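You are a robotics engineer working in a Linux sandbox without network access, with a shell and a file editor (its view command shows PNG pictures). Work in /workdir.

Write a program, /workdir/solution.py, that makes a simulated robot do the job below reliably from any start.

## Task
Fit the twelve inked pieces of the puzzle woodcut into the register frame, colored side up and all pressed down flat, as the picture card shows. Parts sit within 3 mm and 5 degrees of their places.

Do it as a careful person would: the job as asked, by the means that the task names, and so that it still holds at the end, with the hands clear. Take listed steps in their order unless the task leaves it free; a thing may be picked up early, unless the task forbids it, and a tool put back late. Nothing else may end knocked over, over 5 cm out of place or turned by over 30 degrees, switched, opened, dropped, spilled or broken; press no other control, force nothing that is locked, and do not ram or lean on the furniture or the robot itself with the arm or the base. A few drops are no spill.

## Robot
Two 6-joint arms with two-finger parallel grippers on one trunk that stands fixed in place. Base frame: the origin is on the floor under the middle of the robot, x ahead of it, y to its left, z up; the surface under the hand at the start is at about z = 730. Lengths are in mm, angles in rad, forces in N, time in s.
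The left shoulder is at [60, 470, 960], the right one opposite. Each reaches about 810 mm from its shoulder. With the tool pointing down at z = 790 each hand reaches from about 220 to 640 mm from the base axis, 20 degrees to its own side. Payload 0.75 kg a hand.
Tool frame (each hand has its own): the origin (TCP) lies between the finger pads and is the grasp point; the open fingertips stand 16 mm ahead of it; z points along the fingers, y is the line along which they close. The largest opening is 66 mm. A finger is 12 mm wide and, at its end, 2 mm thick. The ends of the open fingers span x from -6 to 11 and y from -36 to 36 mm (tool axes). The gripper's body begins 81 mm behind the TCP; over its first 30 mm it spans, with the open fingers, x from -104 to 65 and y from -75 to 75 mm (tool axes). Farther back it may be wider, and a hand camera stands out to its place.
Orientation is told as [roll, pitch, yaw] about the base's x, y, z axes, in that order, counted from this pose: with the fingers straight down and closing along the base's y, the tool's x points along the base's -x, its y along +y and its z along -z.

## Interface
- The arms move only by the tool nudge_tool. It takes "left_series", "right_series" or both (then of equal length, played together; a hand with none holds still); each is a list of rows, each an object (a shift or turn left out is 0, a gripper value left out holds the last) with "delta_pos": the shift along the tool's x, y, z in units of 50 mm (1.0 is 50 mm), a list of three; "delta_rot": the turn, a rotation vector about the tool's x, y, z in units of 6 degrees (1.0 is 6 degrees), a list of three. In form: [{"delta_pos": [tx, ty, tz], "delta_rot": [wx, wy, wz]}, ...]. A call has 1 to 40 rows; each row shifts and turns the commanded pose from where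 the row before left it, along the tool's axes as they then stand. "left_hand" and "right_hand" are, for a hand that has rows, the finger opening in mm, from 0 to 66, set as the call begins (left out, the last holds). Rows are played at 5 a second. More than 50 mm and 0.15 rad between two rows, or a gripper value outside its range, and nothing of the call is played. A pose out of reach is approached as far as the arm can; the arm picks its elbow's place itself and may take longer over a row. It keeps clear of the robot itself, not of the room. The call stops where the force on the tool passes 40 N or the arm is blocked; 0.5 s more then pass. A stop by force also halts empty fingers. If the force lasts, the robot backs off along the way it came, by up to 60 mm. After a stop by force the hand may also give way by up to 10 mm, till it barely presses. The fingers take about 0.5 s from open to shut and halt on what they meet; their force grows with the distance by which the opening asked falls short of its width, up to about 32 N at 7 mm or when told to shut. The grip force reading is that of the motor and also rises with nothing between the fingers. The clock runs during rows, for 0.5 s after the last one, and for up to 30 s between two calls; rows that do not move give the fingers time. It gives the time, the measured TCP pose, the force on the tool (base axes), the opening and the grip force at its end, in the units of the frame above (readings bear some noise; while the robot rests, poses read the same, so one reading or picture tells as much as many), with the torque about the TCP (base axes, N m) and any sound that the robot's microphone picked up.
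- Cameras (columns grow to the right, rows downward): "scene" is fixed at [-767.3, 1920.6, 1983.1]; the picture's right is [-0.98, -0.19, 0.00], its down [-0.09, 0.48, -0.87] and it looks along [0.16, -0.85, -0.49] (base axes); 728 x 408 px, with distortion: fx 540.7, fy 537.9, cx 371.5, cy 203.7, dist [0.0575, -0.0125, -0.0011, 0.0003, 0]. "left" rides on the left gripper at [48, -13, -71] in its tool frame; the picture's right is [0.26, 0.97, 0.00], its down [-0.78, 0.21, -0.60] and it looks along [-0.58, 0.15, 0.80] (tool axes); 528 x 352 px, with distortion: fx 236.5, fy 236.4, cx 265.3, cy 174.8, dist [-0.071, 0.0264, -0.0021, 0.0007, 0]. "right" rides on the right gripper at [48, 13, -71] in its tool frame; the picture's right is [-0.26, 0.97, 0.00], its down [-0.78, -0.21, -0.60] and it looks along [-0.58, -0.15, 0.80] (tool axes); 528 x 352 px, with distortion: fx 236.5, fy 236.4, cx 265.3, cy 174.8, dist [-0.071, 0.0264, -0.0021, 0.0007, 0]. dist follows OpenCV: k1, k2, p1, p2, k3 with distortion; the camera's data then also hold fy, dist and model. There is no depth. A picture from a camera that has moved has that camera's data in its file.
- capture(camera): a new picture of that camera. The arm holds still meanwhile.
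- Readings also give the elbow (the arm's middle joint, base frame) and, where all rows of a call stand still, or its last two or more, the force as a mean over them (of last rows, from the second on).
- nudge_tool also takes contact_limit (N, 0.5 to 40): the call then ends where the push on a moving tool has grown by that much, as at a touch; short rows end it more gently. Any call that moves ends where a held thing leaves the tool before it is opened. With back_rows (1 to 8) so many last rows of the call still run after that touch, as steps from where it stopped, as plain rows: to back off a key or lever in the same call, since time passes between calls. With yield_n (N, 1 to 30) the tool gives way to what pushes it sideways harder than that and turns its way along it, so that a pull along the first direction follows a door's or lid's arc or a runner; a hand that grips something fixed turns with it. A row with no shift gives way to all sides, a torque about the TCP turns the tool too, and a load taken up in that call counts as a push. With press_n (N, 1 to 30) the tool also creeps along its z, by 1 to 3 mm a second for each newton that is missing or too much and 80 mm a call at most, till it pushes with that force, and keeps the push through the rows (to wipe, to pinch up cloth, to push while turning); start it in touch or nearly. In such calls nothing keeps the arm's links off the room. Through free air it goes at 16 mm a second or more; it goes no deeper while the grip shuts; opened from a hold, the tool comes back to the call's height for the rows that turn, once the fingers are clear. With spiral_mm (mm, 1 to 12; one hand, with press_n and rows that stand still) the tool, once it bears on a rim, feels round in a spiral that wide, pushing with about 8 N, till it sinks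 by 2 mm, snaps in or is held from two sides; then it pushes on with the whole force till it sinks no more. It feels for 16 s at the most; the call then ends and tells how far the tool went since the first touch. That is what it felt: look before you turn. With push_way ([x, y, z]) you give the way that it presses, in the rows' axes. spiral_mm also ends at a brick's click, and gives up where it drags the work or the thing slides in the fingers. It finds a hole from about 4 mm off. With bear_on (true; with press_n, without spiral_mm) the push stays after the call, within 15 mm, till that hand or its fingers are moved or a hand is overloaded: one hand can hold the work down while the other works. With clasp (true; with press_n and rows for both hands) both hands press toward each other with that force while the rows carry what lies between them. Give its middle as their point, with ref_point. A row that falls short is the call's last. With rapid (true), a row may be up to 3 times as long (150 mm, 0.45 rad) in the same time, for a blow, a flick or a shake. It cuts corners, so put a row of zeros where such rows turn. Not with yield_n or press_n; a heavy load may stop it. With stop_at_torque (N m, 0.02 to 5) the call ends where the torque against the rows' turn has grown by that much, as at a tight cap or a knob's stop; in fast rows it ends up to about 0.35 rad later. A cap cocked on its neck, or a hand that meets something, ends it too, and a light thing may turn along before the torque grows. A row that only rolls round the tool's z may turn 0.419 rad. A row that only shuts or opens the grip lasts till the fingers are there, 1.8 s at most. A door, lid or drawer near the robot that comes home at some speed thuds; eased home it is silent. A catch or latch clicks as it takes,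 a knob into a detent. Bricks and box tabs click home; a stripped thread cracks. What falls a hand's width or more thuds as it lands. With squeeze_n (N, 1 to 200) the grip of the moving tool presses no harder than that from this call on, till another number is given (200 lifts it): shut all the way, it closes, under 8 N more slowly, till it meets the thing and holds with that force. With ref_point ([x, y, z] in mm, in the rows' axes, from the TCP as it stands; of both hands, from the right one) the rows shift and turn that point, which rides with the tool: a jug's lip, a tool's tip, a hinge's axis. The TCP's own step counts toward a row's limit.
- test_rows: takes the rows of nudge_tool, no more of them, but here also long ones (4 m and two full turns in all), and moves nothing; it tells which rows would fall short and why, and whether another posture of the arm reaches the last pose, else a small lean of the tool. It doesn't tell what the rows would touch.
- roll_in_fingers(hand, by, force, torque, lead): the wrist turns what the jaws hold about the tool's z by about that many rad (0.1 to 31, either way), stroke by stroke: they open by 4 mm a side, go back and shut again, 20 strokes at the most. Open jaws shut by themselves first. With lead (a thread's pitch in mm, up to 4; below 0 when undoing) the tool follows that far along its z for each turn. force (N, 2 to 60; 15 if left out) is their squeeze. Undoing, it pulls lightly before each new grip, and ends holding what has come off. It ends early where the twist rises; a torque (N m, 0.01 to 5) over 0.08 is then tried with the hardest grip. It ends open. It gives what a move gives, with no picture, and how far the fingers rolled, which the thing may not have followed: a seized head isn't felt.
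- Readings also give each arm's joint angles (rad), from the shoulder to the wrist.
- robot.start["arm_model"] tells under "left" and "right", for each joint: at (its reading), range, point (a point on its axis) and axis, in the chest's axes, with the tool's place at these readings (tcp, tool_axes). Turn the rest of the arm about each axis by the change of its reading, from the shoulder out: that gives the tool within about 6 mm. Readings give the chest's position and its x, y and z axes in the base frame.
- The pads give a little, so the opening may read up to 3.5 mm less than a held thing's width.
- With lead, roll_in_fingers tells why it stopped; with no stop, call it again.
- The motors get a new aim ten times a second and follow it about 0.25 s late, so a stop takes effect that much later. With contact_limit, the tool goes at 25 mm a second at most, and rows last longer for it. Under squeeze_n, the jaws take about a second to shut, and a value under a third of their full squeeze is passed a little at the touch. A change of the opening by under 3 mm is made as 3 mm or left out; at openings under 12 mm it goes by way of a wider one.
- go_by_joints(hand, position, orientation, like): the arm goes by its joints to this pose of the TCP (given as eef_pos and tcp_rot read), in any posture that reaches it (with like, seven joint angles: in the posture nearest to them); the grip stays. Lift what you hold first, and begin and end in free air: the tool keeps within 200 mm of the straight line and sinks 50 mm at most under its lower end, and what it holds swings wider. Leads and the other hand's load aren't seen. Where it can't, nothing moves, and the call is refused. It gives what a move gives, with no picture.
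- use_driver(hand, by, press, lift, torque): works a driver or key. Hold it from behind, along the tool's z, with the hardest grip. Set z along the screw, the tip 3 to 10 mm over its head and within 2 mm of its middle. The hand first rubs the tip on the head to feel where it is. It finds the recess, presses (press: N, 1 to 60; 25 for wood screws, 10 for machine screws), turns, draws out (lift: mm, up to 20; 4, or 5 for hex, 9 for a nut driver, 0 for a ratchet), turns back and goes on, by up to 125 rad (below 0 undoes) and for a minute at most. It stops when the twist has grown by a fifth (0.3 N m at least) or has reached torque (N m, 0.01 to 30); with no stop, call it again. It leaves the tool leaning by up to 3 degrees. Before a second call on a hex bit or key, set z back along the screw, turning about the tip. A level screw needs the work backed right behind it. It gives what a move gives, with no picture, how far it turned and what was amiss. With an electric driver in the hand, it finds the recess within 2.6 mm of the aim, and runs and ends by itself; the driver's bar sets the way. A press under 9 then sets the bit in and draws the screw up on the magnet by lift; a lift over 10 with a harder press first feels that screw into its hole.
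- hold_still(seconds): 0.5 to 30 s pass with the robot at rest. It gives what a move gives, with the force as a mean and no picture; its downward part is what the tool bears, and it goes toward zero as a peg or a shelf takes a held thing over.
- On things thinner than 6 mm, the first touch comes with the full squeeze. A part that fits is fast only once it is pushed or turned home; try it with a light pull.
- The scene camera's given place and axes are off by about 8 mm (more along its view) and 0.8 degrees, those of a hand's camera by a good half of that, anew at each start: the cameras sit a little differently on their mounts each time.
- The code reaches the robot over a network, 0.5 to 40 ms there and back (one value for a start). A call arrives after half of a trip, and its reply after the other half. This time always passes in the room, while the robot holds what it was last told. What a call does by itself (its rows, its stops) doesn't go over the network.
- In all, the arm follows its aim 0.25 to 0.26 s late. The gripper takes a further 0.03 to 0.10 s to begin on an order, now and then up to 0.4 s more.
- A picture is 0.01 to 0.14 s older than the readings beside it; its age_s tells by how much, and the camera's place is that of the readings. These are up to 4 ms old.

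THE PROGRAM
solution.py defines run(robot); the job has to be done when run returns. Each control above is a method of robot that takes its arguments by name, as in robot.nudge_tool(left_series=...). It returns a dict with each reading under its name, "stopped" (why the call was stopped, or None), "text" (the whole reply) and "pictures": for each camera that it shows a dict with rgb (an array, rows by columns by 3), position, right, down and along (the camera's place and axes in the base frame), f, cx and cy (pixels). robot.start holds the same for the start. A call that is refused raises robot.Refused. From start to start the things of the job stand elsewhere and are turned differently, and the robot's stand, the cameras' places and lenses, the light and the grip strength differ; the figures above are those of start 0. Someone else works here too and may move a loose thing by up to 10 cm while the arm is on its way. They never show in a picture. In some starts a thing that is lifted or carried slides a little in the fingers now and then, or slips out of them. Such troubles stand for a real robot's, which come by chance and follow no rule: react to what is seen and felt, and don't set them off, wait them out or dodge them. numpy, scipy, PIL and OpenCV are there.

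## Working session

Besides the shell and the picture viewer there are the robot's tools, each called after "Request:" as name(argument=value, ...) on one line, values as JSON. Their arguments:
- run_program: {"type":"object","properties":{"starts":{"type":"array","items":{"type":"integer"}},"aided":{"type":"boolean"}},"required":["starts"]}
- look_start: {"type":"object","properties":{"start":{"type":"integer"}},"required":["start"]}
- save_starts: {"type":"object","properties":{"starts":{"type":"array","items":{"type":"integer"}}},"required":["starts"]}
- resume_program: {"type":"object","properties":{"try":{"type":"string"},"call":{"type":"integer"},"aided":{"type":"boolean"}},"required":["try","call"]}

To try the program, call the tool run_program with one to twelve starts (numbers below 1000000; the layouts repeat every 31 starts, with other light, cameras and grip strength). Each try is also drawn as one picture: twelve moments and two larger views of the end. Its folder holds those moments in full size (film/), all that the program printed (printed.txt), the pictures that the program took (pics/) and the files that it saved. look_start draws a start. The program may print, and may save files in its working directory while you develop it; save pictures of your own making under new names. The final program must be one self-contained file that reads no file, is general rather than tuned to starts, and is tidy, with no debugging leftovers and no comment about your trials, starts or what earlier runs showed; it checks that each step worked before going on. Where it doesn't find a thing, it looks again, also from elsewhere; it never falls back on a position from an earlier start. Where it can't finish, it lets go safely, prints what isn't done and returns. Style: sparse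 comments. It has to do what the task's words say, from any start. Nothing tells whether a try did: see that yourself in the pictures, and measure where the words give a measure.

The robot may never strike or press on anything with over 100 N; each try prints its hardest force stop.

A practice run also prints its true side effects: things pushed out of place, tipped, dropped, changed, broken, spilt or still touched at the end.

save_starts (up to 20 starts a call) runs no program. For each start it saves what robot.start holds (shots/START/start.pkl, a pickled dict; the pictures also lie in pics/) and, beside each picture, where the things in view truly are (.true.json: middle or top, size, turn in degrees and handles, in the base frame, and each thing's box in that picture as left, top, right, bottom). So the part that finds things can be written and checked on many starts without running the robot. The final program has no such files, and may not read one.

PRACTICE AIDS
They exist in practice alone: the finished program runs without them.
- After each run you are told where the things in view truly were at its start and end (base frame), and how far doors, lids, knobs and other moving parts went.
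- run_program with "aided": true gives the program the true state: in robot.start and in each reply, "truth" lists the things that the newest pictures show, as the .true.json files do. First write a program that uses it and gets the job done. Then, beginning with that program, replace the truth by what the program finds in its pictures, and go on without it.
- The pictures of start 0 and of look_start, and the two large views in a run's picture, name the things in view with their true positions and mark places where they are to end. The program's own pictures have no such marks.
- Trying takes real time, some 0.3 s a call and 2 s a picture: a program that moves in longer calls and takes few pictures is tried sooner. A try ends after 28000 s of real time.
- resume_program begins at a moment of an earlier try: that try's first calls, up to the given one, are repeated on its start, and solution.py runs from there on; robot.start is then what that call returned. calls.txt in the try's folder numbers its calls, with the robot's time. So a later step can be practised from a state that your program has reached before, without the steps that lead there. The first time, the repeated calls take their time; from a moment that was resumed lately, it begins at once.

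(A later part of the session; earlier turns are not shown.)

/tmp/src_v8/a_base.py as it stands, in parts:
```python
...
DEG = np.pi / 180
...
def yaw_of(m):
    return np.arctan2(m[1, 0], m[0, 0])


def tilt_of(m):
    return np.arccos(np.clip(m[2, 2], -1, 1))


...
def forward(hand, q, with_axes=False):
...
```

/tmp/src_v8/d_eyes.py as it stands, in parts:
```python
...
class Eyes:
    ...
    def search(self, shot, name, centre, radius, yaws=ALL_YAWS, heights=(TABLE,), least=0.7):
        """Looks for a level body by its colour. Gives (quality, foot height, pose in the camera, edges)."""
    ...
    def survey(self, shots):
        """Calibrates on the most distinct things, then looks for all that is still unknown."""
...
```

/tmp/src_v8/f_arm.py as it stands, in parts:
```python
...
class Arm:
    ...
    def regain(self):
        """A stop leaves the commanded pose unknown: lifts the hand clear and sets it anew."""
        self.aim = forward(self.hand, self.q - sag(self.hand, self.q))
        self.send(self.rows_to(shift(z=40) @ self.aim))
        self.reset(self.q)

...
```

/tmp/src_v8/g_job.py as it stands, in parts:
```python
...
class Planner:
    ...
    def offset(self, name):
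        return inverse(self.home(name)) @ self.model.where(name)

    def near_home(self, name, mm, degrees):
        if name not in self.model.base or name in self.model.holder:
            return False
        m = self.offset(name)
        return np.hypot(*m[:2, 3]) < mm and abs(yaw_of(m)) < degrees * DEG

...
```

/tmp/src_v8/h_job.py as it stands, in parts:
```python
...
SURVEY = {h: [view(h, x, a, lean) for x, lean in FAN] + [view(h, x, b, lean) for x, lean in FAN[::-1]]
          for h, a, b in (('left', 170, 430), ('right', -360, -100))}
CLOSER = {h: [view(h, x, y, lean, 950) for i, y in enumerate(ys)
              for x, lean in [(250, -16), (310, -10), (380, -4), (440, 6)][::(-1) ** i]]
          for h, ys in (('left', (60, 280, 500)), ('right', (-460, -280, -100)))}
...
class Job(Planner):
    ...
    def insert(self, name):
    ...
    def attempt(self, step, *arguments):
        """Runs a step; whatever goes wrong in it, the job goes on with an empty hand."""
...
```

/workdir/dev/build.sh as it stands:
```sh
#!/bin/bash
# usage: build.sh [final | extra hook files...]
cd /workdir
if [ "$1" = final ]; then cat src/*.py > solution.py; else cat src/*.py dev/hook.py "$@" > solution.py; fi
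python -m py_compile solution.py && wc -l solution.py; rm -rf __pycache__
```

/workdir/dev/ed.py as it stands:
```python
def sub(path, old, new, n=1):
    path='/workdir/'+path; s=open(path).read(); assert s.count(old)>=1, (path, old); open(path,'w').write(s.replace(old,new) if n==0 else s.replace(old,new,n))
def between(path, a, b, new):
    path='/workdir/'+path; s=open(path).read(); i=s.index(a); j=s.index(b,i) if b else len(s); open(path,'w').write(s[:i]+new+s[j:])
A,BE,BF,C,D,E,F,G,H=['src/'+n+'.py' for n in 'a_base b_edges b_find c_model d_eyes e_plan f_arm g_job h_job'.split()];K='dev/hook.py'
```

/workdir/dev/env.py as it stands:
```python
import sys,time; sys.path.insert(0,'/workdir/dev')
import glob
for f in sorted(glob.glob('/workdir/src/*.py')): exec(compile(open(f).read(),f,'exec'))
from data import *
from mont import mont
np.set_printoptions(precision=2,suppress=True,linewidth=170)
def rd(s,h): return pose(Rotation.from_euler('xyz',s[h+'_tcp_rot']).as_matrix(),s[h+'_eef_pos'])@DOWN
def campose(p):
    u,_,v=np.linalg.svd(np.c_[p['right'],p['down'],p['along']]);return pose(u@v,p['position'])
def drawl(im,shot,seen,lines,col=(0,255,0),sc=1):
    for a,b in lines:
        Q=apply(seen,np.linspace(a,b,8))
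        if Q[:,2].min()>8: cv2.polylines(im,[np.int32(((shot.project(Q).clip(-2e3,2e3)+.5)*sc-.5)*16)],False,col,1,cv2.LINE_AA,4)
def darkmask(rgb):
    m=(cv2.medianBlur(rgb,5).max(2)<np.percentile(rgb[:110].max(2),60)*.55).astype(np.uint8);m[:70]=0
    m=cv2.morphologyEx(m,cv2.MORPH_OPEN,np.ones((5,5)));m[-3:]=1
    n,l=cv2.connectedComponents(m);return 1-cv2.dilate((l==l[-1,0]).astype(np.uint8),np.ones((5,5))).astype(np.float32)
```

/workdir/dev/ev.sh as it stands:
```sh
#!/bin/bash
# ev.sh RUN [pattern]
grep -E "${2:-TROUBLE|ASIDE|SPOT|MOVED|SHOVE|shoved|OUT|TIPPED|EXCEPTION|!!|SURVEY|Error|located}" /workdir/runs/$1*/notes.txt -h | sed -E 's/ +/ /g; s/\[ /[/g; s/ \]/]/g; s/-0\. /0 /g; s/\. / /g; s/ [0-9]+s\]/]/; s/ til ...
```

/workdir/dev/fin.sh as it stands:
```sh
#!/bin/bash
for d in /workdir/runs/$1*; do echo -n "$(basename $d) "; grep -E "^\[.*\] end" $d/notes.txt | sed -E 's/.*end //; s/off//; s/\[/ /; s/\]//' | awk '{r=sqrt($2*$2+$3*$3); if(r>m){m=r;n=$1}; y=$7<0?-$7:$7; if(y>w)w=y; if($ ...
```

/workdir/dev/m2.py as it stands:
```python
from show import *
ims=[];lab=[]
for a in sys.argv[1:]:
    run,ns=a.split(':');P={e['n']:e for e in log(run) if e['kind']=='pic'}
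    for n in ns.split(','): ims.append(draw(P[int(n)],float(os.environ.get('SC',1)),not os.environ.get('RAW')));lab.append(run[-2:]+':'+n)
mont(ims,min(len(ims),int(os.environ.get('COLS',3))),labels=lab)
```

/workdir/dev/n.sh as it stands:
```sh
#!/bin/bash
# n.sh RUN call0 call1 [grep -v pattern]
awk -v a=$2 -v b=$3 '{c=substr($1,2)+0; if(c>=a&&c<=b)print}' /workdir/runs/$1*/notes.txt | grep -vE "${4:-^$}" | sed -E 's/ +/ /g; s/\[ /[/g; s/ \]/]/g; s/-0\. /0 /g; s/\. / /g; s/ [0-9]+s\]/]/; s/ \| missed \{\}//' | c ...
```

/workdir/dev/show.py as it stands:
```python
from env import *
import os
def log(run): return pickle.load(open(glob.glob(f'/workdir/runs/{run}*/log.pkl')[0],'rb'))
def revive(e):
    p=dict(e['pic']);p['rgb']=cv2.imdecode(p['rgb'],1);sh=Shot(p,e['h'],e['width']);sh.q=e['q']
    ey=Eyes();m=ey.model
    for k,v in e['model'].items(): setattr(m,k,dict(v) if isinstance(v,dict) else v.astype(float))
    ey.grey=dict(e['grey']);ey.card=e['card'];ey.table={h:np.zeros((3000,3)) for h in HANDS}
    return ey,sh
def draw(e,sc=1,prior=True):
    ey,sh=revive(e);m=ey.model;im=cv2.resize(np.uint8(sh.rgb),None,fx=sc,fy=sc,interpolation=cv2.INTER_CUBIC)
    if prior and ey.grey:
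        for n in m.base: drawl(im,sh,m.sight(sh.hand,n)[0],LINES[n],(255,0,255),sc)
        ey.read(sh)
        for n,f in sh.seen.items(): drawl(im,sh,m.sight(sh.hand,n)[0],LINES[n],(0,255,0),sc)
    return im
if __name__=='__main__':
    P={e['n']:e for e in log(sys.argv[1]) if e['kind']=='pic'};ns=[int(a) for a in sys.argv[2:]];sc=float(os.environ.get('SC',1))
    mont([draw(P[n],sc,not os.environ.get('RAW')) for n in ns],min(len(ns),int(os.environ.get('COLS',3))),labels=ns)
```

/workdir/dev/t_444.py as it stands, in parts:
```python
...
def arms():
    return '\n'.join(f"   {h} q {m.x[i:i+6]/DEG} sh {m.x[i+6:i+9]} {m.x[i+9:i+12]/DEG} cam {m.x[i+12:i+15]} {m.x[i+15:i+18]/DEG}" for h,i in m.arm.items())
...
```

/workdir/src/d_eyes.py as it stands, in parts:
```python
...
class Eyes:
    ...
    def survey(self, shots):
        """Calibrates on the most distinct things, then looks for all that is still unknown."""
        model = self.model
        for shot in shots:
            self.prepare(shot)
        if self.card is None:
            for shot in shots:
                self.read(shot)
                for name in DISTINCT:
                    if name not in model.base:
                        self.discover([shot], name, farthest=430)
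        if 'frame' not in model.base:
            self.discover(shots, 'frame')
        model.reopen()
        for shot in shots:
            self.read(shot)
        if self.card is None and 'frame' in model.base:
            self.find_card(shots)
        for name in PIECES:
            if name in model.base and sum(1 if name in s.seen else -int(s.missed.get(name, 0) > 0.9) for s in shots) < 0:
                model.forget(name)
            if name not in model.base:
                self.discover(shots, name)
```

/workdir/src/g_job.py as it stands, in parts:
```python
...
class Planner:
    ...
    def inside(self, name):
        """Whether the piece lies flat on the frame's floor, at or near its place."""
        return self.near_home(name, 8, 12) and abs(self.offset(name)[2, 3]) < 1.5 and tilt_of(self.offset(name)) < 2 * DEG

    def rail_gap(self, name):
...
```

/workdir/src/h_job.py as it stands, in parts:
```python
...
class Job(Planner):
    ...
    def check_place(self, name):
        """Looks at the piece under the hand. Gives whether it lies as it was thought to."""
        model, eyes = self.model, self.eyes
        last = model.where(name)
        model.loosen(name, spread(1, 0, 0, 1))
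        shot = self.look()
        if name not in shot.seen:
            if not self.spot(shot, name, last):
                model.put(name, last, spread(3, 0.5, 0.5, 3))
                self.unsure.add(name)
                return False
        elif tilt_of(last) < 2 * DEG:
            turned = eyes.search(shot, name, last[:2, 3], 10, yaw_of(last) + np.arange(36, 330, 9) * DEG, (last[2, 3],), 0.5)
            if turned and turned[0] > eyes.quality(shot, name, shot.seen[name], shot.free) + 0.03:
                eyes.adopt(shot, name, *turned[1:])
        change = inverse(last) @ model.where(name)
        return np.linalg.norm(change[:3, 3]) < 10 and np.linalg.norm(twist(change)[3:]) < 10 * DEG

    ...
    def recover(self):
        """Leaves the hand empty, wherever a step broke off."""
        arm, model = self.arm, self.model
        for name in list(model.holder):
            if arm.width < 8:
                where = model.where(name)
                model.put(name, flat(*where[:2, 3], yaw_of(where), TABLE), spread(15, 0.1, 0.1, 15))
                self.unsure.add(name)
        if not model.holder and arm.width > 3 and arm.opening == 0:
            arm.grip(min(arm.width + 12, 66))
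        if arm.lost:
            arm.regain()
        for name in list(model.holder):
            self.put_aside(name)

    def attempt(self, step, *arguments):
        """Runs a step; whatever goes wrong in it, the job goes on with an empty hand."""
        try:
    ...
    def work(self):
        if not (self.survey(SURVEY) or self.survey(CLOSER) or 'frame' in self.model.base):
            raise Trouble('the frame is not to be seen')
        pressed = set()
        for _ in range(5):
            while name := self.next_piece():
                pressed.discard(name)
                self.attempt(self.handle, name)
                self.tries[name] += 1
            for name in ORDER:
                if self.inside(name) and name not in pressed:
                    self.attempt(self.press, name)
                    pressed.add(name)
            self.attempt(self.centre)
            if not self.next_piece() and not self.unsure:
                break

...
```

Request:
run_program(starts=[634,636,637,639,622,632], aided=true)

```text
start 634: the program ran to its end; ended at 714 s after 453 calls; force stops 0; side effects: none; picture: runs/042_start634/film.png
truly, at the start (base frame, mm): grey woodcut piece middle [616.0, 197.0, 739.0], turned -84.0 degrees; blue woodcut piece middle [451.0, 206.0, 739.0], turned -146.0 degrees; teal woodcut piece middle [626.0, -141.0, 739.0], turned 98.0 degrees; green woodcut piece middle [521.0, -306.0, 739.0], turned 94.0 degrees; brown woodcut piece middle [392.0, -296.0, 739.0], turned -114.0 degrees; yellow woodcut piece middle [472.0, 319.0, 739.0], turned 123.0 degrees; white woodcut piece middle [535.0, -129.0, 739.0], turned -20.0 degrees; pink woodcut piece middle [370.0, -91.0, 739.0], turned -98.0 degrees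; red woodcut piece middle [293.0, 109.0, 739.0], turned 61.0 degrees; black woodcut piece middle [235.0, 30.0, 739.0], turned -72.0 degrees; purple woodcut piece middle [360.0, 391.0, 739.0], turned -58.0 degrees; orange woodcut piece middle [273.0, 186.0, 739.0], turned -176.0 degrees
truly, at the end (base frame, mm): grey woodcut piece middle [381.0, 103.0, 748.0], turned -90.0 degrees; blue woodcut piece middle [374.0, 40.0, 748.0], turned -90.0 degrees; teal woodcut piece middle [387.0, -23.0, 748.0], turned -90.0 degrees; green woodcut piece middle [407.0, 91.0, 748.0], turned -90.0 degrees; brown woodcut piece middle [395.0, 28.0, 748.0], turned -90.0 degrees; yellow woodcut piece middle [438.0, -24.0, 748.0], turned -90.0 degrees; white woodcut piece middle [443.0, 23.0, 748.0], turned -90.0 degrees; pink woodcut piece middle [441.0, 66.0, 748.0], turned -88.0 degrees; red woodcut piece middle [455.0, 97.0, 748.0], turned -90.0 degrees; black woodcut piece middle [464.0, 114.0, 748.0], turned -90.0 degrees; purple woodcut piece middle [475.0, 58.0, 748.0], turned -90.0 degrees; orange woodcut piece middle [471.0, -12.0, 748.0], turned -90.0 degrees; scrap tray middle [350.0, 560.0, 745.0], turned -90.0 degrees; knurled end nut middle [550.0, 660.0, 738.0], turned -90.0 degrees; roller handle middle [560.0, 740.0, 752.0], turned -90.0 degrees
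All twelve pieces lie in their places, pressed flat.
{'SURVEY:': 1, 'PLAN': 14, 'IN': 12, 'RELEASED': 13, 'SHOVE': 3, 'TROUBLE': 1, 'SPOT': 1, 'PRESS': 12} inside 12
clock 714.3 calls 453 pics 136 cpu 60

start 636: the program ran to its end; ended at 812 s after 513 calls; force stops 0; side effects: none; picture: runs/042_start636/film.png
truly, at the start (base frame, mm): grey woodcut piece middle [540.0, 217.0, 739.0], turned -94.0 degrees; blue woodcut piece middle [443.0, 91.0, 739.0], turned -74.0 degrees; teal woodcut piece middle [385.0, -333.0, 739.0], turned 168.0 degrees; green woodcut piece middle [302.0, -217.0, 739.0], turned 174.0 degrees; brown woodcut piece middle [401.0, -207.0, 739.0], turned -117.0 degrees; yellow woodcut piece middle [541.0, 56.0, 739.0], turned 136.0 degrees; white woodcut piece middle [301.0, -380.0, 739.0], turned -49.0 degrees; pink woodcut piece middle [504.0, -332.0, 739.0], turned -43.0 degrees; red woodcut piece middle [554.0, -44.0, 739.0], turned 71.0 degrees; black woodcut piece middle [617.0, -149.0, 739.0], turned -23.0 degrees; purple woodcut piece middle [294.0, -106.0, 739.0], turned -37.0 degrees; orange woodcut piece middle [337.0, 220.0, 739.0], turned 122.0 degrees
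truly, at the end (base frame, mm): grey woodcut piece middle [381.0, 3.0, 748.0], turned -90.0 degrees; blue woodcut piece middle [374.0, -60.0, 748.0], turned -90.0 degrees; teal woodcut piece middle [387.0, -122.0, 748.0], turned -90.0 degrees; green woodcut piece middle [407.0, -9.0, 748.0], turned -90.0 degrees; brown woodcut piece middle [396.0, -71.0, 748.0], turned -90.0 degrees; yellow woodcut piece middle [438.0, -124.0, 748.0], turned -90.0 degrees; white woodcut piece middle [444.0, -76.0, 748.0], turned -90.0 degrees; pink woodcut piece middle [443.0, -35.0, 748.0], turned -92.0 degrees; red woodcut piece middle [456.0, -2.0, 748.0], turned -90.0 degrees; black woodcut piece middle [464.0, 14.0, 748.0], turned -90.0 degrees; purple woodcut piece middle [475.0, -41.0, 748.0], turned -90.0 degrees; orange woodcut piece middle [471.0, -112.0, 748.0], turned -90.0 degrees; scrap tray middle [350.0, 460.0, 745.0], turned -90.0 degrees; knurled end nut middle [550.0, 560.0, 738.0], turned -90.0 degrees; roller handle middle [560.0, 640.0, 752.0], turned -90.0 degrees; roller spindle middle [380.0, 750.0, 846.0], turned -90.0 degrees
All twelve pieces lie in their places, pressed flat.
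{'SURVEY:': 1, 'PLAN': 19, 'IN': 12, 'RELEASED': 15, 'SHOVE': 6, 'TROUBLE': 2, 'SPOT': 1, 'PRESS': 12} inside 12
clock 812.2 calls 513 pics 149 cpu 76

start 637: the program ran to its end; ended at 717 s after 457 calls; force stops 0; side effects: none; picture: runs/042_start637/film.png
truly, at the start (base frame, mm): grey woodcut piece middle [611.0, 263.0, 739.0], turned 40.0 degrees; blue woodcut piece middle [372.0, 331.0, 739.0], turned 177.0 degrees; teal woodcut piece middle [606.0, 78.0, 739.0], turned -147.0 degrees; green woodcut piece middle [360.0, 50.0, 739.0], turned -63.0 degrees; brown woodcut piece middle [364.0, -41.0, 739.0], turned -173.0 degrees; yellow woodcut piece middle [339.0, 255.0, 739.0], turned -23.0 degrees; white woodcut piece middle [325.0, -163.0, 739.0], turned 158.0 degrees; pink woodcut piece middle [465.0, -135.0, 739.0], turned -62.0 degrees; red woodcut piece middle [543.0, 342.0, 739.0], turned 102.0 degrees; black woodcut piece middle [345.0, 135.0, 739.0], turned 100.0 degrees; purple woodcut piece middle [589.0, 490.0, 739.0], turned 2.0 degrees; orange woodcut piece middle [427.0, 527.0, 739.0], turned -55.0 degrees
truly, at the end (base frame, mm): grey woodcut piece middle [431.0, 252.0, 748.0], turned -90.0 degrees; blue woodcut piece middle [424.0, 190.0, 748.0], turned -90.0 degrees; teal woodcut piece middle [437.0, 127.0, 748.0], turned -90.0 degrees; green woodcut piece middle [457.0, 240.0, 748.0], turned -90.0 degrees; brown woodcut piece middle [445.0, 177.0, 748.0], turned -90.0 degrees; yellow woodcut piece middle [487.0, 126.0, 748.0], turned -90.0 degrees; white woodcut piece middle [494.0, 174.0, 748.0], turned -89.0 degrees; pink woodcut piece middle [493.0, 215.0, 748.0], turned -87.0 degrees; red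 woodcut piece middle [506.0, 248.0, 748.0], turned -90.0 degrees; black woodcut piece middle [514.0, 264.0, 748.0], turned -90.0 degrees; purple woodcut piece middle [525.0, 209.0, 748.0], turned -90.0 degrees; orange woodcut piece middle [521.0, 138.0, 748.0], turned -90.0 degrees; scrap tray middle [400.0, 710.0, 745.0], turned -90.0 degrees
All twelve pieces lie in their places, pressed flat.
{'SURVEY:': 1, 'PLAN': 14, 'IN': 12, 'RELEASED': 14, 'SHOVE': 4, 'PRESS': 12} inside 12
clock 716.7 calls 457 pics 138 cpu 63

start 639: the program ran to its end; ended at 731 s after 459 calls; force stops 0; side effects: none; picture: runs/042_start639/film.png
truly, at the start (base frame, mm): grey woodcut piece middle [363.0, 92.0, 739.0], turned -52.0 degrees; blue woodcut piece middle [323.0, -144.0, 739.0], turned 104.0 degrees; teal woodcut piece middle [572.0, -31.0, 739.0], turned 164.0 degrees; green woodcut piece middle [312.0, -268.0, 739.0], turned -150.0 degrees; brown woodcut piece middle [506.0, -348.0, 739.0], turned -10.0 degrees; yellow woodcut piece middle [528.0, 211.0, 739.0], turned -173.0 degrees; white woodcut piece middle [559.0, -132.0, 739.0], turned -139.0 degrees; pink woodcut piece middle [404.0, -341.0, 739.0], turned 0.0 degrees; red woodcut piece middle [476.0, 127.0, 739.0], turned -178.0 degrees; black woodcut piece middle [591.0, -251.0, 739.0], turned -160.0 degrees; purple woodcut piece middle [603.0, 111.0, 739.0], turned 97.0 degrees; orange woodcut piece middle [637.0, 221.0, 739.0], turned -10.0 degrees; picture card middle [764.0, -63.0, 863.0], turned -88.0 degrees
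truly, at the end (base frame, mm): grey woodcut piece middle [381.0, 3.0, 748.0], turned -90.0 degrees; blue woodcut piece middle [374.0, -60.0, 748.0], turned -90.0 degrees; teal woodcut piece middle [387.0, -122.0, 748.0], turned -90.0 degrees; green woodcut piece middle [407.0, -9.0, 748.0], turned -90.0 degrees; brown woodcut piece middle [396.0, -73.0, 748.0], turned -90.0 degrees; yellow woodcut piece middle [436.0, -123.0, 748.0], turned -90.0 degrees; white woodcut piece middle [445.0, -74.0, 748.0], turned -90.0 degrees; pink woodcut piece middle [444.0, -35.0, 748.0], turned -90.0 degrees; red woodcut piece middle [456.0, -3.0, 748.0], turned -90.0 degrees; black woodcut piece middle [463.0, 14.0, 748.0], turned -90.0 degrees; purple woodcut piece middle [475.0, -40.0, 748.0], turned -90.0 degrees; orange woodcut piece middle [471.0, -111.0, 748.0], turned -90.0 degrees; scrap tray middle [350.0, 460.0, 745.0], turned -90.0 degrees; knurled end nut middle [550.0, 560.0, 738.0], turned -90.0 degrees; roller handle middle [560.0, 640.0, 752.0], turned -90.0 degrees
All twelve pieces lie in their places, pressed flat.
{'SURVEY:': 1, 'PLAN': 15, 'IN': 12, 'RELEASED': 15, 'SHOVE': 1, 'PRESS': 12} inside 12
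clock 731.0 calls 459 pics 134 cpu 64

start 622: the program ran to its end; ended at 869 s after 554 calls; force stops 0; side effects: none; picture: runs/042_start622/film.png
truly, at the start (base frame, mm): grey woodcut piece middle [586.0, 78.0, 739.0], turned 58.0 degrees; blue woodcut piece middle [336.0, 180.0, 739.0], turned -15.0 degrees; teal woodcut piece middle [594.0, -176.0, 739.0], turned 169.0 degrees; green woodcut piece middle [304.0, 47.0, 739.0], turned -110.0 degrees; brown woodcut piece middle [563.0, -51.0, 739.0], turned 167.0 degrees; yellow woodcut piece middle [481.0, 412.0, 739.0], turned -127.0 degrees; white woodcut piece middle [392.0, -141.0, 739.0], turned 146.0 degrees; pink woodcut piece middle [352.0, -278.0, 739.0], turned 61.0 degrees; red woodcut piece middle [597.0, 319.0, 739.0], turned -26.0 degrees; black woodcut piece middle [484.0, -207.0, 739.0], turned 140.0 degrees; purple woodcut piece middle [320.0, 313.0, 739.0], turned 0.0 degrees; orange woodcut piece middle [549.0, 219.0, 739.0], turned 44.0 degrees
truly, at the end (base frame, mm): grey woodcut piece middle [381.0, 103.0, 748.0], turned -90.0 degrees; blue woodcut piece middle [374.0, 38.0, 748.0], turned -90.0 degrees; teal woodcut piece middle [387.0, -23.0, 748.0], turned -90.0 degrees; green woodcut piece middle [408.0, 90.0, 748.0], turned -89.0 degrees; brown woodcut piece middle [395.0, 26.0, 748.0], turned -90.0 degrees; yellow woodcut piece middle [436.0, -24.0, 748.0], turned -90.0 degrees; white woodcut piece middle [444.0, 24.0, 748.0], turned -90.0 degrees; pink woodcut piece middle [442.0, 65.0, 748.0], turned -88.0 degrees; red woodcut piece middle [455.0, 96.0, 748.0], turned -89.0 degrees; black woodcut piece middle [464.0, 114.0, 748.0],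 turned -90.0 degrees; purple woodcut piece middle [475.0, 59.0, 748.0], turned -90.0 degrees; orange woodcut piece middle [471.0, -12.0, 748.0], turned -90.0 degrees; scrap tray middle [350.0, 560.0, 745.0], turned -90.0 degrees; knurled end nut middle [550.0, 660.0, 738.0], turned -90.0 degrees; roller handle middle [560.0, 740.0, 752.0], turned -90.0 degrees; roller spindle middle [380.0, 850.0, 846.0], turned -90.0 degrees
All twelve pieces lie in their places, pressed flat.
{'SURVEY:': 1, 'PLAN': 17, 'IN': 12, 'RELEASED': 14, 'TROUBLE': 4, 'SHOVE': 3, 'OUT': 7, 'ASIDE': 1, 'PRESS': 12} inside 12
clock 868.8 calls 554 pics 161 cpu 73

start 632: the program ran to its end; ended at 726 s after 465 calls; force stops 0; side effects: none; picture: runs/042_start632/film.png
truly, at the start (base frame, mm): grey woodcut piece middle [479.0, 239.0, 739.0], turned -78.0 degrees; blue woodcut piece middle [531.0, 342.0, 739.0], turned 134.0 degrees; teal woodcut piece middle [304.0, 70.0, 739.0], turned 35.0 degrees; green woodcut piece middle [402.0, -80.0, 739.0], turned 165.0 degrees; brown woodcut piece middle [295.0, -121.0, 739.0], turned -58.0 degrees; yellow woodcut piece middle [307.0, 259.0, 739.0], turned -27.0 degrees; white woodcut piece middle [294.0, -215.0, 739.0], turned -15.0 degrees; pink woodcut piece middle [501.0, -140.0, 739.0], turned 24.0 degrees; red woodcut piece middle [417.0, 334.0, 739.0], turned 18.0 degrees; black woodcut piece middle [555.0, 10.0, 739.0], turned 50.0 degrees; purple woodcut piece middle [494.0, 434.0, 739.0], turned -32.0 degrees; orange woodcut piece middle [587.0, 162.0, 739.0], turned 93.0 degrees
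truly, at the end (base frame, mm): grey woodcut piece middle [383.0, 152.0, 748.0], turned -90.0 degrees; blue woodcut piece middle [374.0, 89.0, 748.0], turned -90.0 degrees; teal woodcut piece middle [387.0, 27.0, 748.0], turned -90.0 degrees; green woodcut piece middle [409.0, 140.0, 748.0], turned -90.0 degrees; brown woodcut piece middle [397.0, 76.0, 748.0], turned -91.0 degrees; yellow woodcut piece middle [438.0, 26.0, 748.0], turned -90.0 degrees; white woodcut piece middle [446.0, 73.0, 748.0], turned -90.0 degrees; pink woodcut piece middle [443.0, 115.0, 748.0], turned -90.0 degrees; red woodcut piece middle [457.0, 147.0, 748.0], turned -90.0 degrees; black woodcut piece middle [464.0, 164.0, 748.0], turned -90.0 degrees; purple woodcut piece middle [475.0, 108.0, 748.0], turned -90.0 degrees; orange woodcut piece middle [471.0, 38.0, 748.0], turned -90.0 degrees; scrap tray middle [350.0, 610.0, 745.0], turned -90.0 degrees; knurled end nut middle [550.0, 710.0, 738.0], turned -90.0 degrees
All twelve pieces lie in their places, pressed flat.
{'SURVEY:': 1, 'PLAN': 15, 'IN': 12, 'RELEASED': 15, 'SHOVE': 3, 'PRESS': 12} inside 12
clock 726.2 calls 465 pics 140 cpu 60
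```

```bash
cd /workdir; dev/fin.sh 042; dev/ev.sh 042_start622 "TROUBLE|SPOT|MOVED|OUT|TIPPED|ASIDE|SHOVE|PLAN (red|pink|white)| IN (red|pink|white)"; dev/ev.sh 042_start636 "TROUBLE|SPOT|MOVED|OUT|TIPPED"; dev/ev.sh 042_start634 "TROUBLE|SPOT|MOVED|OUT|TIPPED"; ls runs/042_start622
```

```text
042_start622 max off 1.8 brown yaw 1.8 z 0.1
042_start632 max off 1.9 white yaw 0.7 z 0.0
042_start634 max off 1.9 red yaw 2.1 z 0.1
042_start636 max off 1.6 brown yaw 1.4 z 0.2
042_start637 max off 1.8 brown yaw 2.3 z 0.2
042_start639 max off 1.7 red yaw 0.4 z 0.1
[94 p35] TROUBLE stopped in row 7 (right hand): the held thing left the tool; the commanded pose is now the measured one
[186 p64] SHOVE brown left [-3.5 0.1 0.] off [0.5 2.1 0.1 0 0 0.5]
[226 p75] TROUBLE stopped in row 14 (left hand): the held thing left the tool; the commanded pose is now the measured one
[291 p94] PLAN white right g 25 cost 0.4 w 41.2 lean -24 at [394.9 -142 730 0 0 145.7] stage None
[311 p99] OUT white way -60 [-1.5 1.8] room 0.6 off [-4.6 1.7 30.9 4 2.7 -0.3] foot 33.3
[323 p102] OUT white way -60 [-1.8 1.] room 0.5 off [-4 3.3 34.1 4.4 2.8 0.] foot 36.7
[334 p105] OUT white way -120 [0 1.5] room 0.6 off [-5.1 1.6 32.8 4.5 -1.5 -0.] foot 35.2
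[346 p108] OUT white way 15 [-4 0.] room 0.6 off [-5 2.6 32.5 -1.3 6.1 -0.] foot 35.4
[353 p111] OUT white way 90 [-0.8 -6.] room 0.8 off [-7.4 0.1 37.9 -7.7 1 -0.2] foot 42.5
[360 p114] OUT white way flat [0.8 -0.5] room 0.8 off [-6.5 2.8 34.7 1.2 1.4 -0.] foot 35.4
[371 p117] OUT white way 15 [-2.8 -0.2] room 0.8 off [-5.8 3.9 36.2 -1 7.1 -0.1] foot 39.2
[371 p117] TROUBLE it does not go in
[371 p117] ASIDE white
[378 p118] SHOVE purple right [0.9 0.5 0.] off [1.2 0.4 0.1 0 0.1 0.5]
[388 p121] PLAN white right g 69 cost 0.7 w 41.2 lean -24 at [443.9 -135.4 730 0 0 -89.5] stage None
[401 p126] IN white way flat [-0.5 -0.2] room 1.9 off [-1.2 -0.1 14.3 0.1 0 0.3] foot 14.3
[407 p128] PLAN red left g 9 cost 1.4 w 28.0 lean 0 at [598.5 320 730 0 0 -26.] stage None
[424 p133] IN red way 90 [0.8 -5.] room 0.6 off [0.2 1.3 12.2 -3.8 0 0.4] foot 14.0
[430 p135] SHOVE white left [-0.2 -3 0.] off [-1.6 0.3 0.1 0.1 0 1.1]
[441 p138] PLAN pink right g 24 cost 1.0 w 38.9 lean -28 at [357.1 -277.7 730 0 0 61.4] stage None
[448 p139] TROUBLE stopped in row 6 (right hand): the held thing left the tool; the commanded pose is now the measured one
[452 p140] PLAN pink right g 15 cost 1.8 w 38.9 lean 24 at [353.9 -275.5 730 0 0 46.6] stage None
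[468 p145] IN pink way -45 [-1.2 3.8] room 0.8 off [0.7 0.1 11.8 -0.3 0.2 -0.2] foot 12.0
[252 p84] TROUBLE stopped in row 7 (right hand): the held thing left the tool; the commanded pose is now the measured one
[256 p85] SPOT purple True at [313.9 -114.3 730 0 0 -93.7] true [315 -114 739.] yaw -93.0 tilt 0
[350 p112] TROUBLE stopped in row 7 (right hand): the held thing left the tool; the commanded pose is now the measured one
[143 p49] TROUBLE the grip is wrong
[146 p50] SPOT green True at [469.4 -278.5 730 0 0 97.5] true [468 -282 739.] yaw 97.0 tilt 0
calls.txt
film
film.png
log.pkl
notes.txt
pics
printed.txt
solution.py
```

```bash
cd /workdir; dev/n.sh 042_start622 291 324 "xxx" | cut -c1-150; cd dev; python m2.py 042_start622:97,98,99,101,102,119
```

```text
[291 p94] look left seen purple green orange yellow black frame grey
[291 p94] RELEASED black off [-1 0.3 0.2 -0.1 0 0.2] true [464 114 748.] yaw -90.0 tilt 0
[291 p94] PLAN white right g 25 cost 0.4 w 41.2 lean -24 at [394.9 -142 730 0 0 145.7] stage None
[293 p94] travel left err [-1.4 0.6 0.4] q [0.05, 0.02, 1.77, -0.0, 1.36, 0.08]
[294 p94] travel right err [1.5 2.4 -0.3] q [0.81, 0.96, 0.94, -0.05, 1.65, -0.03]
[295 p95] look right seen orange yellow frame teal white
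[295 p95] place white at [395 -141.9 730 0 0 145.7] true [392 -141 739.] yaw 146.0 tilt 0
[296 p95] slide by [-1.5 -2.6 -29.5] err [0.8 1.8 -0.7] F [0.5, 1.0, 1.2]
[297 p95] slide C by [-0.8 -1.8 -13.3] err [1.1 1.2 0.2] F [0.4, 1.1, 1.5]
[298 p95] grip 0 -> 40.0 32.7
[299 p95] slide by [0 0 40.] err [1.9 2.2 0.7] F [3.0, 3.9, -3.4]
[300 p96] look right seen orange yellow frame white
[300 p96] hold white change [0 0.1 0 0.6 0.3 -0.1] at [396.9 -139.7 770.6 -0.3 0.3 145.4] true [394 -139 780.] yaw 145.0 tilt 0
[301 p96] travel right err [1.8 3 1.6] q [1.03, 1.03, 0.81, -0.37, 1.12, -1.85]
[302 p97] look right seen purple orange yellow black brown frame blue white
[302 p97] hold white change [0.1 0.2 0.4 0.1 -0.3 -0.1] off [-2.8 2 32.9 0 0 -0.2] true [446 28 780.] yaw -90.0 tilt 1
[303 p97] slide by [-2.4 -2.6 -1.7] err [0.2 1.9 1.4] F [5.1, 8.3, -3.4]
[304 p98] look right seen purple orange yellow black brown frame blue white
[304 p98] hold white change [-0.2 0 0 0.2 0.1 0.1] off [-3.2 1.4 33.5 8 5.2 0.1] true [445 27 781.] yaw -89.0 tilt 9
[305 p98] slide C by [-0.2 -1.9 -13.4] err [-0.7 0.8 -1.2] F [-1.3, -2.6, 1.3]
[306 p98] slide C by [-2.2 -3 -0.3] err [0.5 3.3 1.2] F [4.7, 8.0, -3.8]
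[307 p98] slide C by [0.4 -2.8 -6.7] err [1 4.5 4.9] F [-4.9, -6.5, 3.1]
[308 p98] slide C by [2 -2.8 -4.9] err [0.7 4.4 5.1] F [-4.7, -6.5, 2.2]
[309 p99] look right seen purple green orange yellow black brown frame blue white
[309 p99] hold white change [-0.4 -0.2 -0.1 0.1 0.2 0.1] off [-5.4 1.8 17.6 2.9 2.3 0.3] true [446 30 765.] yaw -90.0 tilt 3
[310 p99] slide C by [-2.1 -5.5 -1.6] err [1.1 2.7 1.3] F [4.3, 8.8, -2.8]
[311 p99] slide by [0 0 13.6] err [0.7 1.9 -0.1] F [1.0, 0.8, -2.9]
[311 p99] OUT white way -60 [-1.5 1.8] room 0.6 off [-4.6 1.7 30.9 4 2.7 -0.3] foot 33.3
[312 p100] look right seen purple green orange yellow black brown frame blue white
[312 p100] hold white change [0.1 0.2 -0.2 0.1 0 0.] off [-4.4 1.9 30.7 4.2 2.7 -0.3] true [446 29 778.] yaw -90.0 tilt 4
[313 p100] slide by [-2.2 -3.3 1.] err [0.5 3.2 3.] F [4.2, 8.3, -3.4]
[314 p101] look right seen purple orange yellow black brown frame blue white
[314 p101] hold white change [-0.1 -0.3 -0.1 0.2 -0.1 0.] off [-4.9 0.8 35 8.1 5 0.4] true [444 29 783.] yaw -89.0 tilt 9
[315 p101] slide C by [-0.2 -3.3 -14.9] err [0 2.7 2.4] F [0.9, 0.1, 0.9]
[316 p101] slide C by [0 -2.7 -4.9] err [0.6 1.3 0.9] F [-1.3, -1.3, 1.1]
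[317 p101] slide C by [-2.7 -3.7 0.] err [1.2 2.6 2.5] F [4.2, 8.3, -3.5]
[318 p101] slide C by [-3.2 -3.8 -2.5] err [1.4 2.7 2.6] F [4.8, 7.2, -3.6]
[319 p101] slide C by [1.6 -1 -8.1] err [1.8 3.7 5.1] F [-1.8, -4.4, 2.7]
[320 p101] slide C by [1.2 -2 -5.1] err [1.4 3.2 5.] F [-3.1, -6.9, 3.5]
[321 p102] look right seen purple green orange yellow black brown frame blue white
[321 p102] hold white change [-0.2 -0.1 0.1 -0.1 0.2 -0.1] off [-4.1 2.6 17.6 2.8 2.1 0.1] true [447 29 765.] yaw -90.0 tilt 3
[322 p102] slide C by [-2.9 -4.2 -1.6] err [1.8 2.1 2.] F [5.1, 8.7, -2.9]
[323 p102] slide by [0 0 12.9] err [1.6 1.9 3.1] F [3.3, 5.6, -2.5]
[323 p102] OUT white way -60 [-1.8 1.] room 0.5 off [-4 3.3 34.1 4.4 2.8 0.] foot 36.7
[324 p103] look right seen purple orange yellow black brown frame blue white
[324 p103] hold white change [0 -0.2 -0.8 0.2 -0.2 0.1] off [-3.9 3.1 33.3 4.6 2.6 0.1] true [447 29 782.] yaw -90.0 tilt 5
```

View /tmp/m.png

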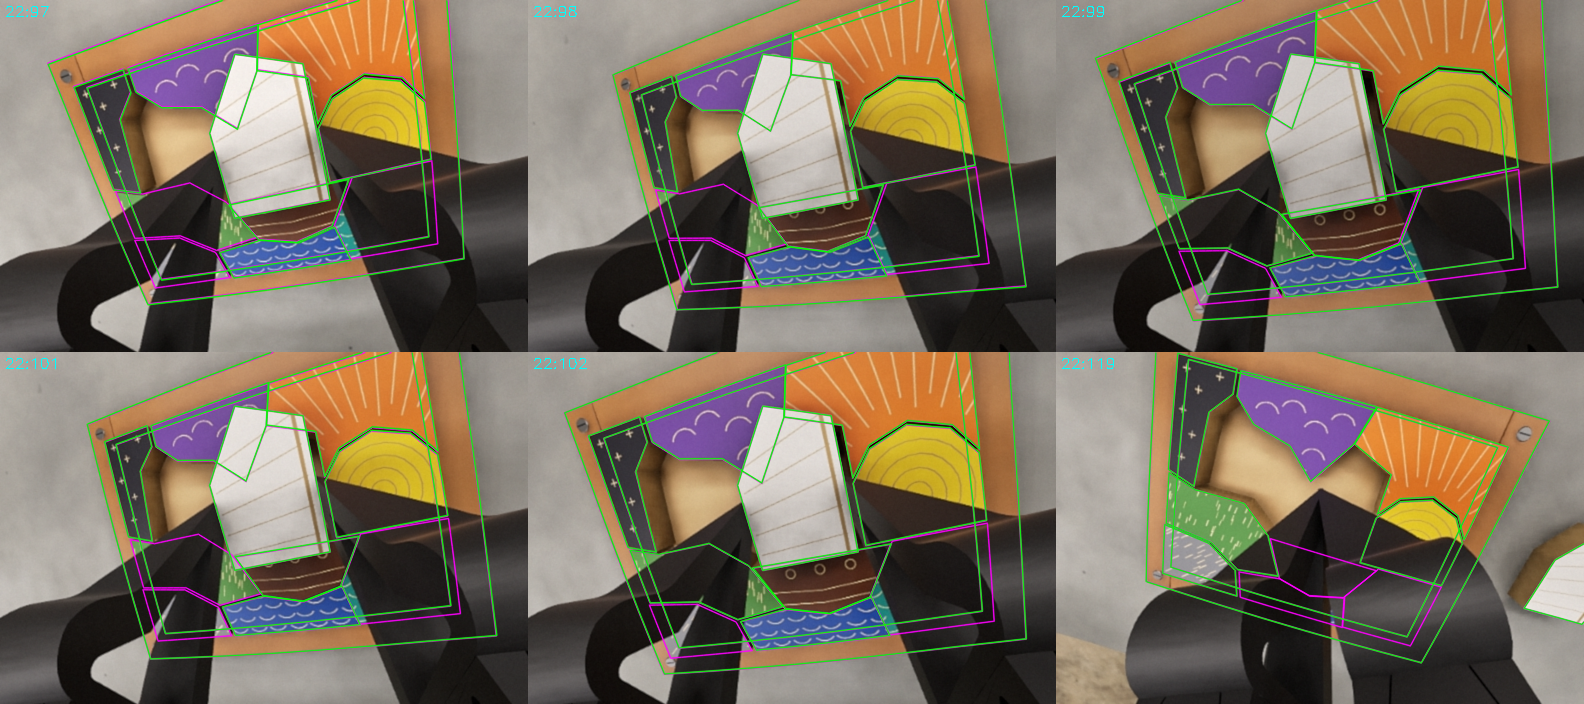

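```bash
cd /workdir/dev; cat > t_lag.py <<'EOF'
from show import *
np.set_printoptions(precision=1,suppress=True,linewidth=160,sign=' ')
a,b=int(sys.argv[2]),int(sys.argv[3])
for e in log(sys.argv[1]):
    if e['kind']=='play' and a<=e['call']<=b:
        print(e['call'],e['h'][0],'F' if e['free'] else 'C','move',((e['path'][-1]-e['start'])*1e3).round().astype(int),'err',((e['q']-e['path'][-1])*1e3).round().astype(int), *(('off',e['lead'][:,0]*1e3,'fr',e['lead'][:,1]*1e3) if e['call'] in(a,b) else ()))
EOF
python t_lag.py 042_start622 294 323
```

```text
294 r F move [ 747  922 -814  -65  304 -211] err [  2  11 -21  -1   8  -1] off [ 0.4  8.2 -5.4  3.8  3.5 -2.7] fr [  2.6  17.1   7.4   3.    3.7   3.5]
296 r F move [ -3  39  27   3 -65   4] err [  2   6 -11  -2   1   0]
297 r C move [ -2  21   7   2 -24   2] err [ 0  3 -8  0  2 -1]
299 r F move [  0 -71   0   0  71  -5] err [  0   5 -15   1   3   1]
301 r F move [  228    55  -109  -328  -528 -1811] err [ -1  10 -25   7   7  -6]
303 r F move [  29 -110  281 -197 -253  230] err [-2  0 -8 12  0 -7]
305 r C move [  1  23   2 -18 -13  21] err [-1  2 -3 11 -2 -6]
306 r C move [  4 -12  28 -19 -10  21] err [-1  2 -7  7 -8 -4]
307 r C move [ -19   65 -147  137  146 -159] err [  1  -3 -10   4  -4  -3]
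308 r C move [ -4  16 -16  -1  15  -7] err [  1  -1 -14   5   2  -6]
310 r C move [  5 -27  67 -38 -39  45] err [ -1   7 -19  10   6  -7]
311 r F move [  0 -23  -1   8  22 -14] err [  2  10 -19  -1  10   1]
313 r F move [  14  -56  138 -107 -114  117] err [ -1   0 -11  12   0 -16]
315 r C move [ -1  21  12 -17 -20  28] err [  0  -3  -4   8  -5 -12]
316 r C move [  0   7   4 -11   1  16] err [ 0  0 -4  2 -2  3]
317 r C move [  2 -14  28  -8  -6   6] err [ -1  -2  -2   1 -10   3]
318 r C move [ 3 -5 17 -5  4  5] err [ -1   1 -11   4   0  -5]
319 r C move [ -21   74 -161  142  146 -164] err [  0   2 -20   5   8  -7]
320 r C move [-3 12 -7 -1  4 -3] err [  1  -2 -12   1   3  -4]
322 r C move [  7 -28  71 -39 -45  46] err [ -1   3 -13   3   3  -5]
323 r F move [  0 -22  -1   7  21 -13] err [  0   3 -15   0   7  -3] off [ -0.4  14.6 -12.8   8.3   6.6  -6.1] fr [  2.7  17.2   7.1   3.3   3.5   3.9]
```

```bash
cd /workdir/dev; cat > t_lag2.py <<'EOF'
from show import *
np.set_printoptions(precision=1,suppress=True,linewidth=160,sign=' ')
for run in sys.argv[2:]:
  h=sys.argv[1];print(run)
  R=[e for e in log(run) if e['kind']=='play' and e['h']==h and e['free']]
  for i in range(0,len(R),6):
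    S=R[i:i+6]
    err=np.mean([(forward(h,e['q'])-forward(h,e['path'][-1]))[:3,3] for e in S],0)
    print(S[0]['call'],'q3 %.1f'%np.mean([e['q'][2] for e in S]),'err',err,'off',(S[-1]['lead'][:,0]*1e3).round().astype(int), 'stop' if any(e['s']['stopped'] for e in S) else '')
EOF
python t_lag2.py right 042_start622; grep -n "go_by\|reset" ../runs/042_start622/calls.txt | head
```

```text
042_start622
24 q3 1.8 err [ 0.2  0.4  0.2] off [ 2  1 -1  0  0  0] 
38 q3 1.2 err [ 0.5 -0.3  0.6] off [ 0  1 -1  0  1  0] 
99 q3 1.2 err [ 0.3  0.2  0.4] off [ 1  1 -1 -1  1  3] 
121 q3 1.2 err [ 0.5 -0.2  0.2] off [ 0  1  0  0  0  3] 
163 q3 1.4 err [ 1.   1.8 -1.5] off [ 1  5 -3  1  3  1] 
264 q3 1.3 err [ 1.1  2.3 -0.4] off [ 1 11 -9  4  4 -3] 
301 q3 0.9 err [ 1.   2.5  1.9] off [  0  15 -13   8   8  -7] 
334 q3 0.8 err [ 1.8  2.6  3.3] off [ -1  20 -17   9  12  -8] 
360 q3 1.3 err [ 1.   2.1  3. ] off [ -1  18 -18   9   9  -8] 
379 q3 1.2 err [ 0.4  1.1  1.9] off [ -1  16 -19   9   8  -6] 
394 q3 1.3 err [-0.6  0.7 -0.2] off [  1  16 -20  11   7  -7] 
445 q3 1.7 err [-1.2 -2.5  1.4] off [  0   9 -15   5   5  -4] 
463 q3 1.0 err [-0.3 -1.4 -0.4] off [  1   5 -12   4   4  -3] 
484 q3 1.0 err [-0.7 -1.7 -0.6] off [ 0  3 -7  3  2 -3] 
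496 q3 0.9 err [ 0.1 -0.8 -0.3] off [ 0  1 -6  1  1 -2] 
509 q3 0.9 err [-0.6 -0.6 -1. ] off [ 0  1 -5  1  2 -2] 
521 q3 1.2 err [ 0.2  0.4  0.6] off [ 0  1 -4 -1  1 -1] 
1:1 3.2 s go_by_joints
2:2 4.2 s go_by_joints
96:96 156.8 s go_by_joints
228:228 384.3 s go_by_joints
450:450 712.3 s go_by_joints
```

```bash
cd /workdir/dev; cat > t_lag3.py <<'EOF'
from show import *
import re
np.set_printoptions(precision=1,suppress=True,linewidth=160,sign=' ')
h=sys.argv[1];a,b=int(sys.argv[3]),int(sys.argv[4])
for e in log(sys.argv[2]):
    if e['kind']=='play' and e['h']==h and a<=e['call']<=b:
        print(e['call'],'F' if e['free'] else 'C',len(e['path']),'err',(forward(h,e['q'])-forward(h,e['path'][-1]))[:3,3],(1e3*(e['q']-e['path'][-1])).round().astype(int),'q',e['q'].round(2).tolist(),'min q3 %.2f max q2 %.2f q5 %.2f'%(e['path'][:,2].min(),e['path'][:,1].max(),e['path'][:,4].min()), [l[:90] for l in e['s']['text'].split('\n') if not re.match(r'(left|right|clock|chest)',l)][:2])
EOF
python t_lag3.py right 042_start622 125 270
```

```text
143 F 24 err [ 1.6  1.4  1.3] [-1  2 -8  0 -2 -5] q [0.81, 0.99, 0.93, -0.49, 0.86, -1.98] min q3 0.94 max q2 0.99 q5 0.86 []
145 F 4 err [ 0.2  0.2  0.4] [ 0  2 -6  3  5 -5] q [0.81, 1.05, 0.93, -0.51, 0.83, -1.95] min q3 0.94 max q2 1.04 q5 0.82 []
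146 C 3 err [-0.1  0.1 -0.5] [ 0  1  0  3 -1 -1] q [0.81, 1.07, 0.93, -0.53, 0.8, -1.93] min q3 0.93 max q2 1.07 q5 0.80 []
148 F 5 err [ 0.1 -0.5 -0.7] [ 0  1  1 -2  0  4] q [0.81, 1.0, 0.93, -0.5, 0.87, -1.97] min q3 0.92 max q2 1.05 q5 0.83 []
151 F 41 err [ 0.6 -0.7 -0.9] [-1  0  5  2 -6 -1] q [0.8, 0.85, 1.25, 0.66, 0.82, 1.91] min q3 0.93 max q2 1.00 q5 0.82 []
153 F 2 err [ 0.8 -1.1  0.8] [-2 -5  7  2 -6 -7] q [0.79, 0.86, 1.24, 0.66, 0.82, 1.89] min q3 1.23 max q2 0.87 q5 0.82 []
155 C 3 err [ 1.1  0.2  0.8] [-1  0 -2  0 -1 -2] q [0.8, 0.89, 1.23, 0.67, 0.81, 1.88] min q3 1.23 max q2 0.89 q5 0.81 []
157 C 2 err [ 1.   0.6  2.7] [-2 -2 -5  1  6 -3] q [0.8, 0.89, 1.24, 0.67, 0.79, 1.88] min q3 1.24 max q2 0.89 q5 0.79 []
158 C 2 err [ 0.9 -0.3 -0.1] [-1  0  0  0 -1 -3] q [0.8, 0.89, 1.24, 0.67, 0.78, 1.87] min q3 1.24 max q2 0.89 q5 0.78 []
160 C 2 err [ 0.6  0.  -0.7] [ 1  1 -2 -9 -3  8] q [0.81, 0.89, 1.24, 0.66, 0.79, 1.89] min q3 1.24 max q2 0.89 q5 0.79 []
161 C 1 err [-0.1  0.2  0.1] [ 0  0  0  1  0 -2] q [0.81, 0.89, 1.24, 0.66, 0.79, 1.89] min q3 1.24 max q2 0.89 q5 0.79 []
163 F 5 err [-0.1  0.6  0.8] [ 0 -1  1  5 -2 -7] q [0.8, 0.82, 1.23, 0.62, 0.84, 1.94] min q3 1.23 max q2 0.87 q5 0.80 []
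165 F 22 err [ 0.2  0.9 -0. ] [ 3  1 -1 -1  1  0] q [0.05, 0.02, 1.78, 0.01, 1.35, 0.18] min q3 1.24 max q2 0.82 q5 0.85 []
255 F 15 err [ 1.   3.3 -2.9] [  3  16 -20   6   9  -2] q [0.54, 0.72, 1.36, 0.02, 1.07, -0.21] min q3 1.38 max q2 0.70 q5 1.06 []
257 F 4 err [ 0.7  2.  -3.5] [  2  16 -18   3  10   2] q [0.54, 0.78, 1.37, 0.02, 1.01, -0.2] min q3 1.37 max q2 0.76 q5 1.00 []
258 C 2 err [ 0.8  2.  -1.9] [  1  11 -15   4   8   1] q [0.54, 0.8, 1.38, 0.02, 0.98, -0.2] min q3 1.39 max q2 0.79 q5 0.97 []
260 F 5 err [ 1.5  1.3 -2.9] [  0  16 -20   1  11  -1] q [0.54, 0.74, 1.35, 0.02, 1.07, -0.2] min q3 1.37 max q2 0.77 q5 1.00 []
262 F 27 err [ 2.7  2.9 -0.4] [ -4   9 -15   5   2 -16] q [1.09, 0.64, 1.52, 0.02, 0.97, 2.27] min q3 1.35 max q2 0.74 q5 0.97 []
264 F 4 err [ 0.9  2.5  0.3] [ -3   5 -11  10   3 -15] q [1.09, 0.7, 1.53, 0.02, 0.91, 2.27] min q3 1.53 max q2 0.70 q5 0.91 []
265 C 2 err [ 0.   2.7  0.7] [ 1  2 -7  4 -1 -1] q [1.09, 0.72, 1.53, 0.01, 0.89, 2.29] min q3 1.54 max q2 0.72 q5 0.89 []
266 C 1 err [ 0.3  0.8  0.8] [ 0 -1 -2  1  1 -1] q [1.09, 0.72, 1.53, 0.01, 0.89, 2.29] min q3 1.53 max q2 0.72 q5 0.89 []
268 F 5 err [ 1.   3.4  0.8] [  0   4 -10   3  -2  -3] q [1.09, 0.65, 1.51, 0.02, 0.97, 2.28] min q3 1.52 max q2 0.69 q5 0.91 []
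270 F 24 err [ 0.8  1.2 -2.9] [ 5  6  2 -4 -6  3] q [0.06, 0.03, 1.78, 0.01, 1.34, 0.18] min q3 1.52 max q2 0.64 q5 0.97 []
```

```bash
cd /workdir/dev; python - <<'EOF'
from show import *
for e in log('042_start622'):
    if e['kind']=='play' and 220<=e['call']<=234: print(e['call'],e['h'],e['s']['right_eef_pos'])
EOF
cd ..; python - <<'EOF'
import sys; sys.path.insert(0,'/workdir/dev')
from ed import *
sub(H,'''        if arm.lost:
            arm.regain()
        for name in list(model.holder):
            self.put_aside''','''        if arm.lost:
            # A stop changes the commanded pose of the parked arm too.
            for each in self.arms.values():
                each.lost = True
            arm.regain()
        for name in list(model.holder):
            self.put_aside''')
sub(H,'''        if not (self.survey(SURVEY) or self.survey(CLOSER) or 'frame' in self.model.base):
            raise''','''        for views in (SURVEY, CLOSER, SURVEY):
            if self.attempt(self.survey, views):
                break
        if 'frame' not in self.model.base:
            raise''')
sub(H,'''            turned = eyes.search(shot, name, last[:2, 3], 10, yaw_of(last) + np.arange(36, 330, 9) * DEG, (last[2, 3],), 0.5)
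''','''            yaws = yaw_of(last) + np.arange(36, 330, 9) * DEG
            turned = eyes.search(shot, name, last[:2, 3], 10, yaws, (last[2, 3],), 0.5)
''')
sub(G,'''        return self.near_home(name, 8, 12) and abs(self.offset(name)[2, 3]) < 1.5 and tilt_of(self.offset(name)) < 2 * DEG
''','''        return (self.near_home(name, 8, 12) and abs(self.offset(name)[2, 3]) < 1.5
                and tilt_of(self.offset(name)) < 2 * DEG)
''')
sub(D,'''            if name in model.base and sum(1 if name in s.seen else -int(s.missed.get(name, 0) > 0.9) for s in shots) < 0:
''','''            votes = sum(1 if name in s.seen else -int(s.missed.get(name, 0) > 0.9) for s in shots)
            if name in model.base and votes < 0:
''')
EOF
grep -h "^\[.*!!" runs/0[234]*/notes.txt | sed -E 's/^[^!]*!! //; s/[0-9]+/N/g' | cut -c1-150 | sort | uniq -c | sort -rn | head
```

```text
221 left [416.9, -448.8, 990.2]
222 left [416.9, -448.8, 990.2]
224 left [416.9, -448.8, 990.2]
229 left [416.9, -448.8, 990.3]
231 left [416.9, -448.8, 990.3]
233 left [416.9, -448.8, 990.3]
234 left [416.9, -448.8, 990.3]
      8 stopped in row N (right hand): the held thing left the tool; the commanded pose is now the measured one []
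      8 stopped in row N (left hand): the held thing left the tool; the commanded pose is now the measured one []
      3 stopped in row N (left hand): the force on the tool passed its limit at N N (the readings are from after the stop); the commanded pose is now the meas
      1 stopped (left hand): the held thing left the tool; the commanded pose is now the measured one []
```

```bash
cd /workdir; dev/build.sh; cp -r src /tmp/src_v9
```

```text
2265 solution.py
```

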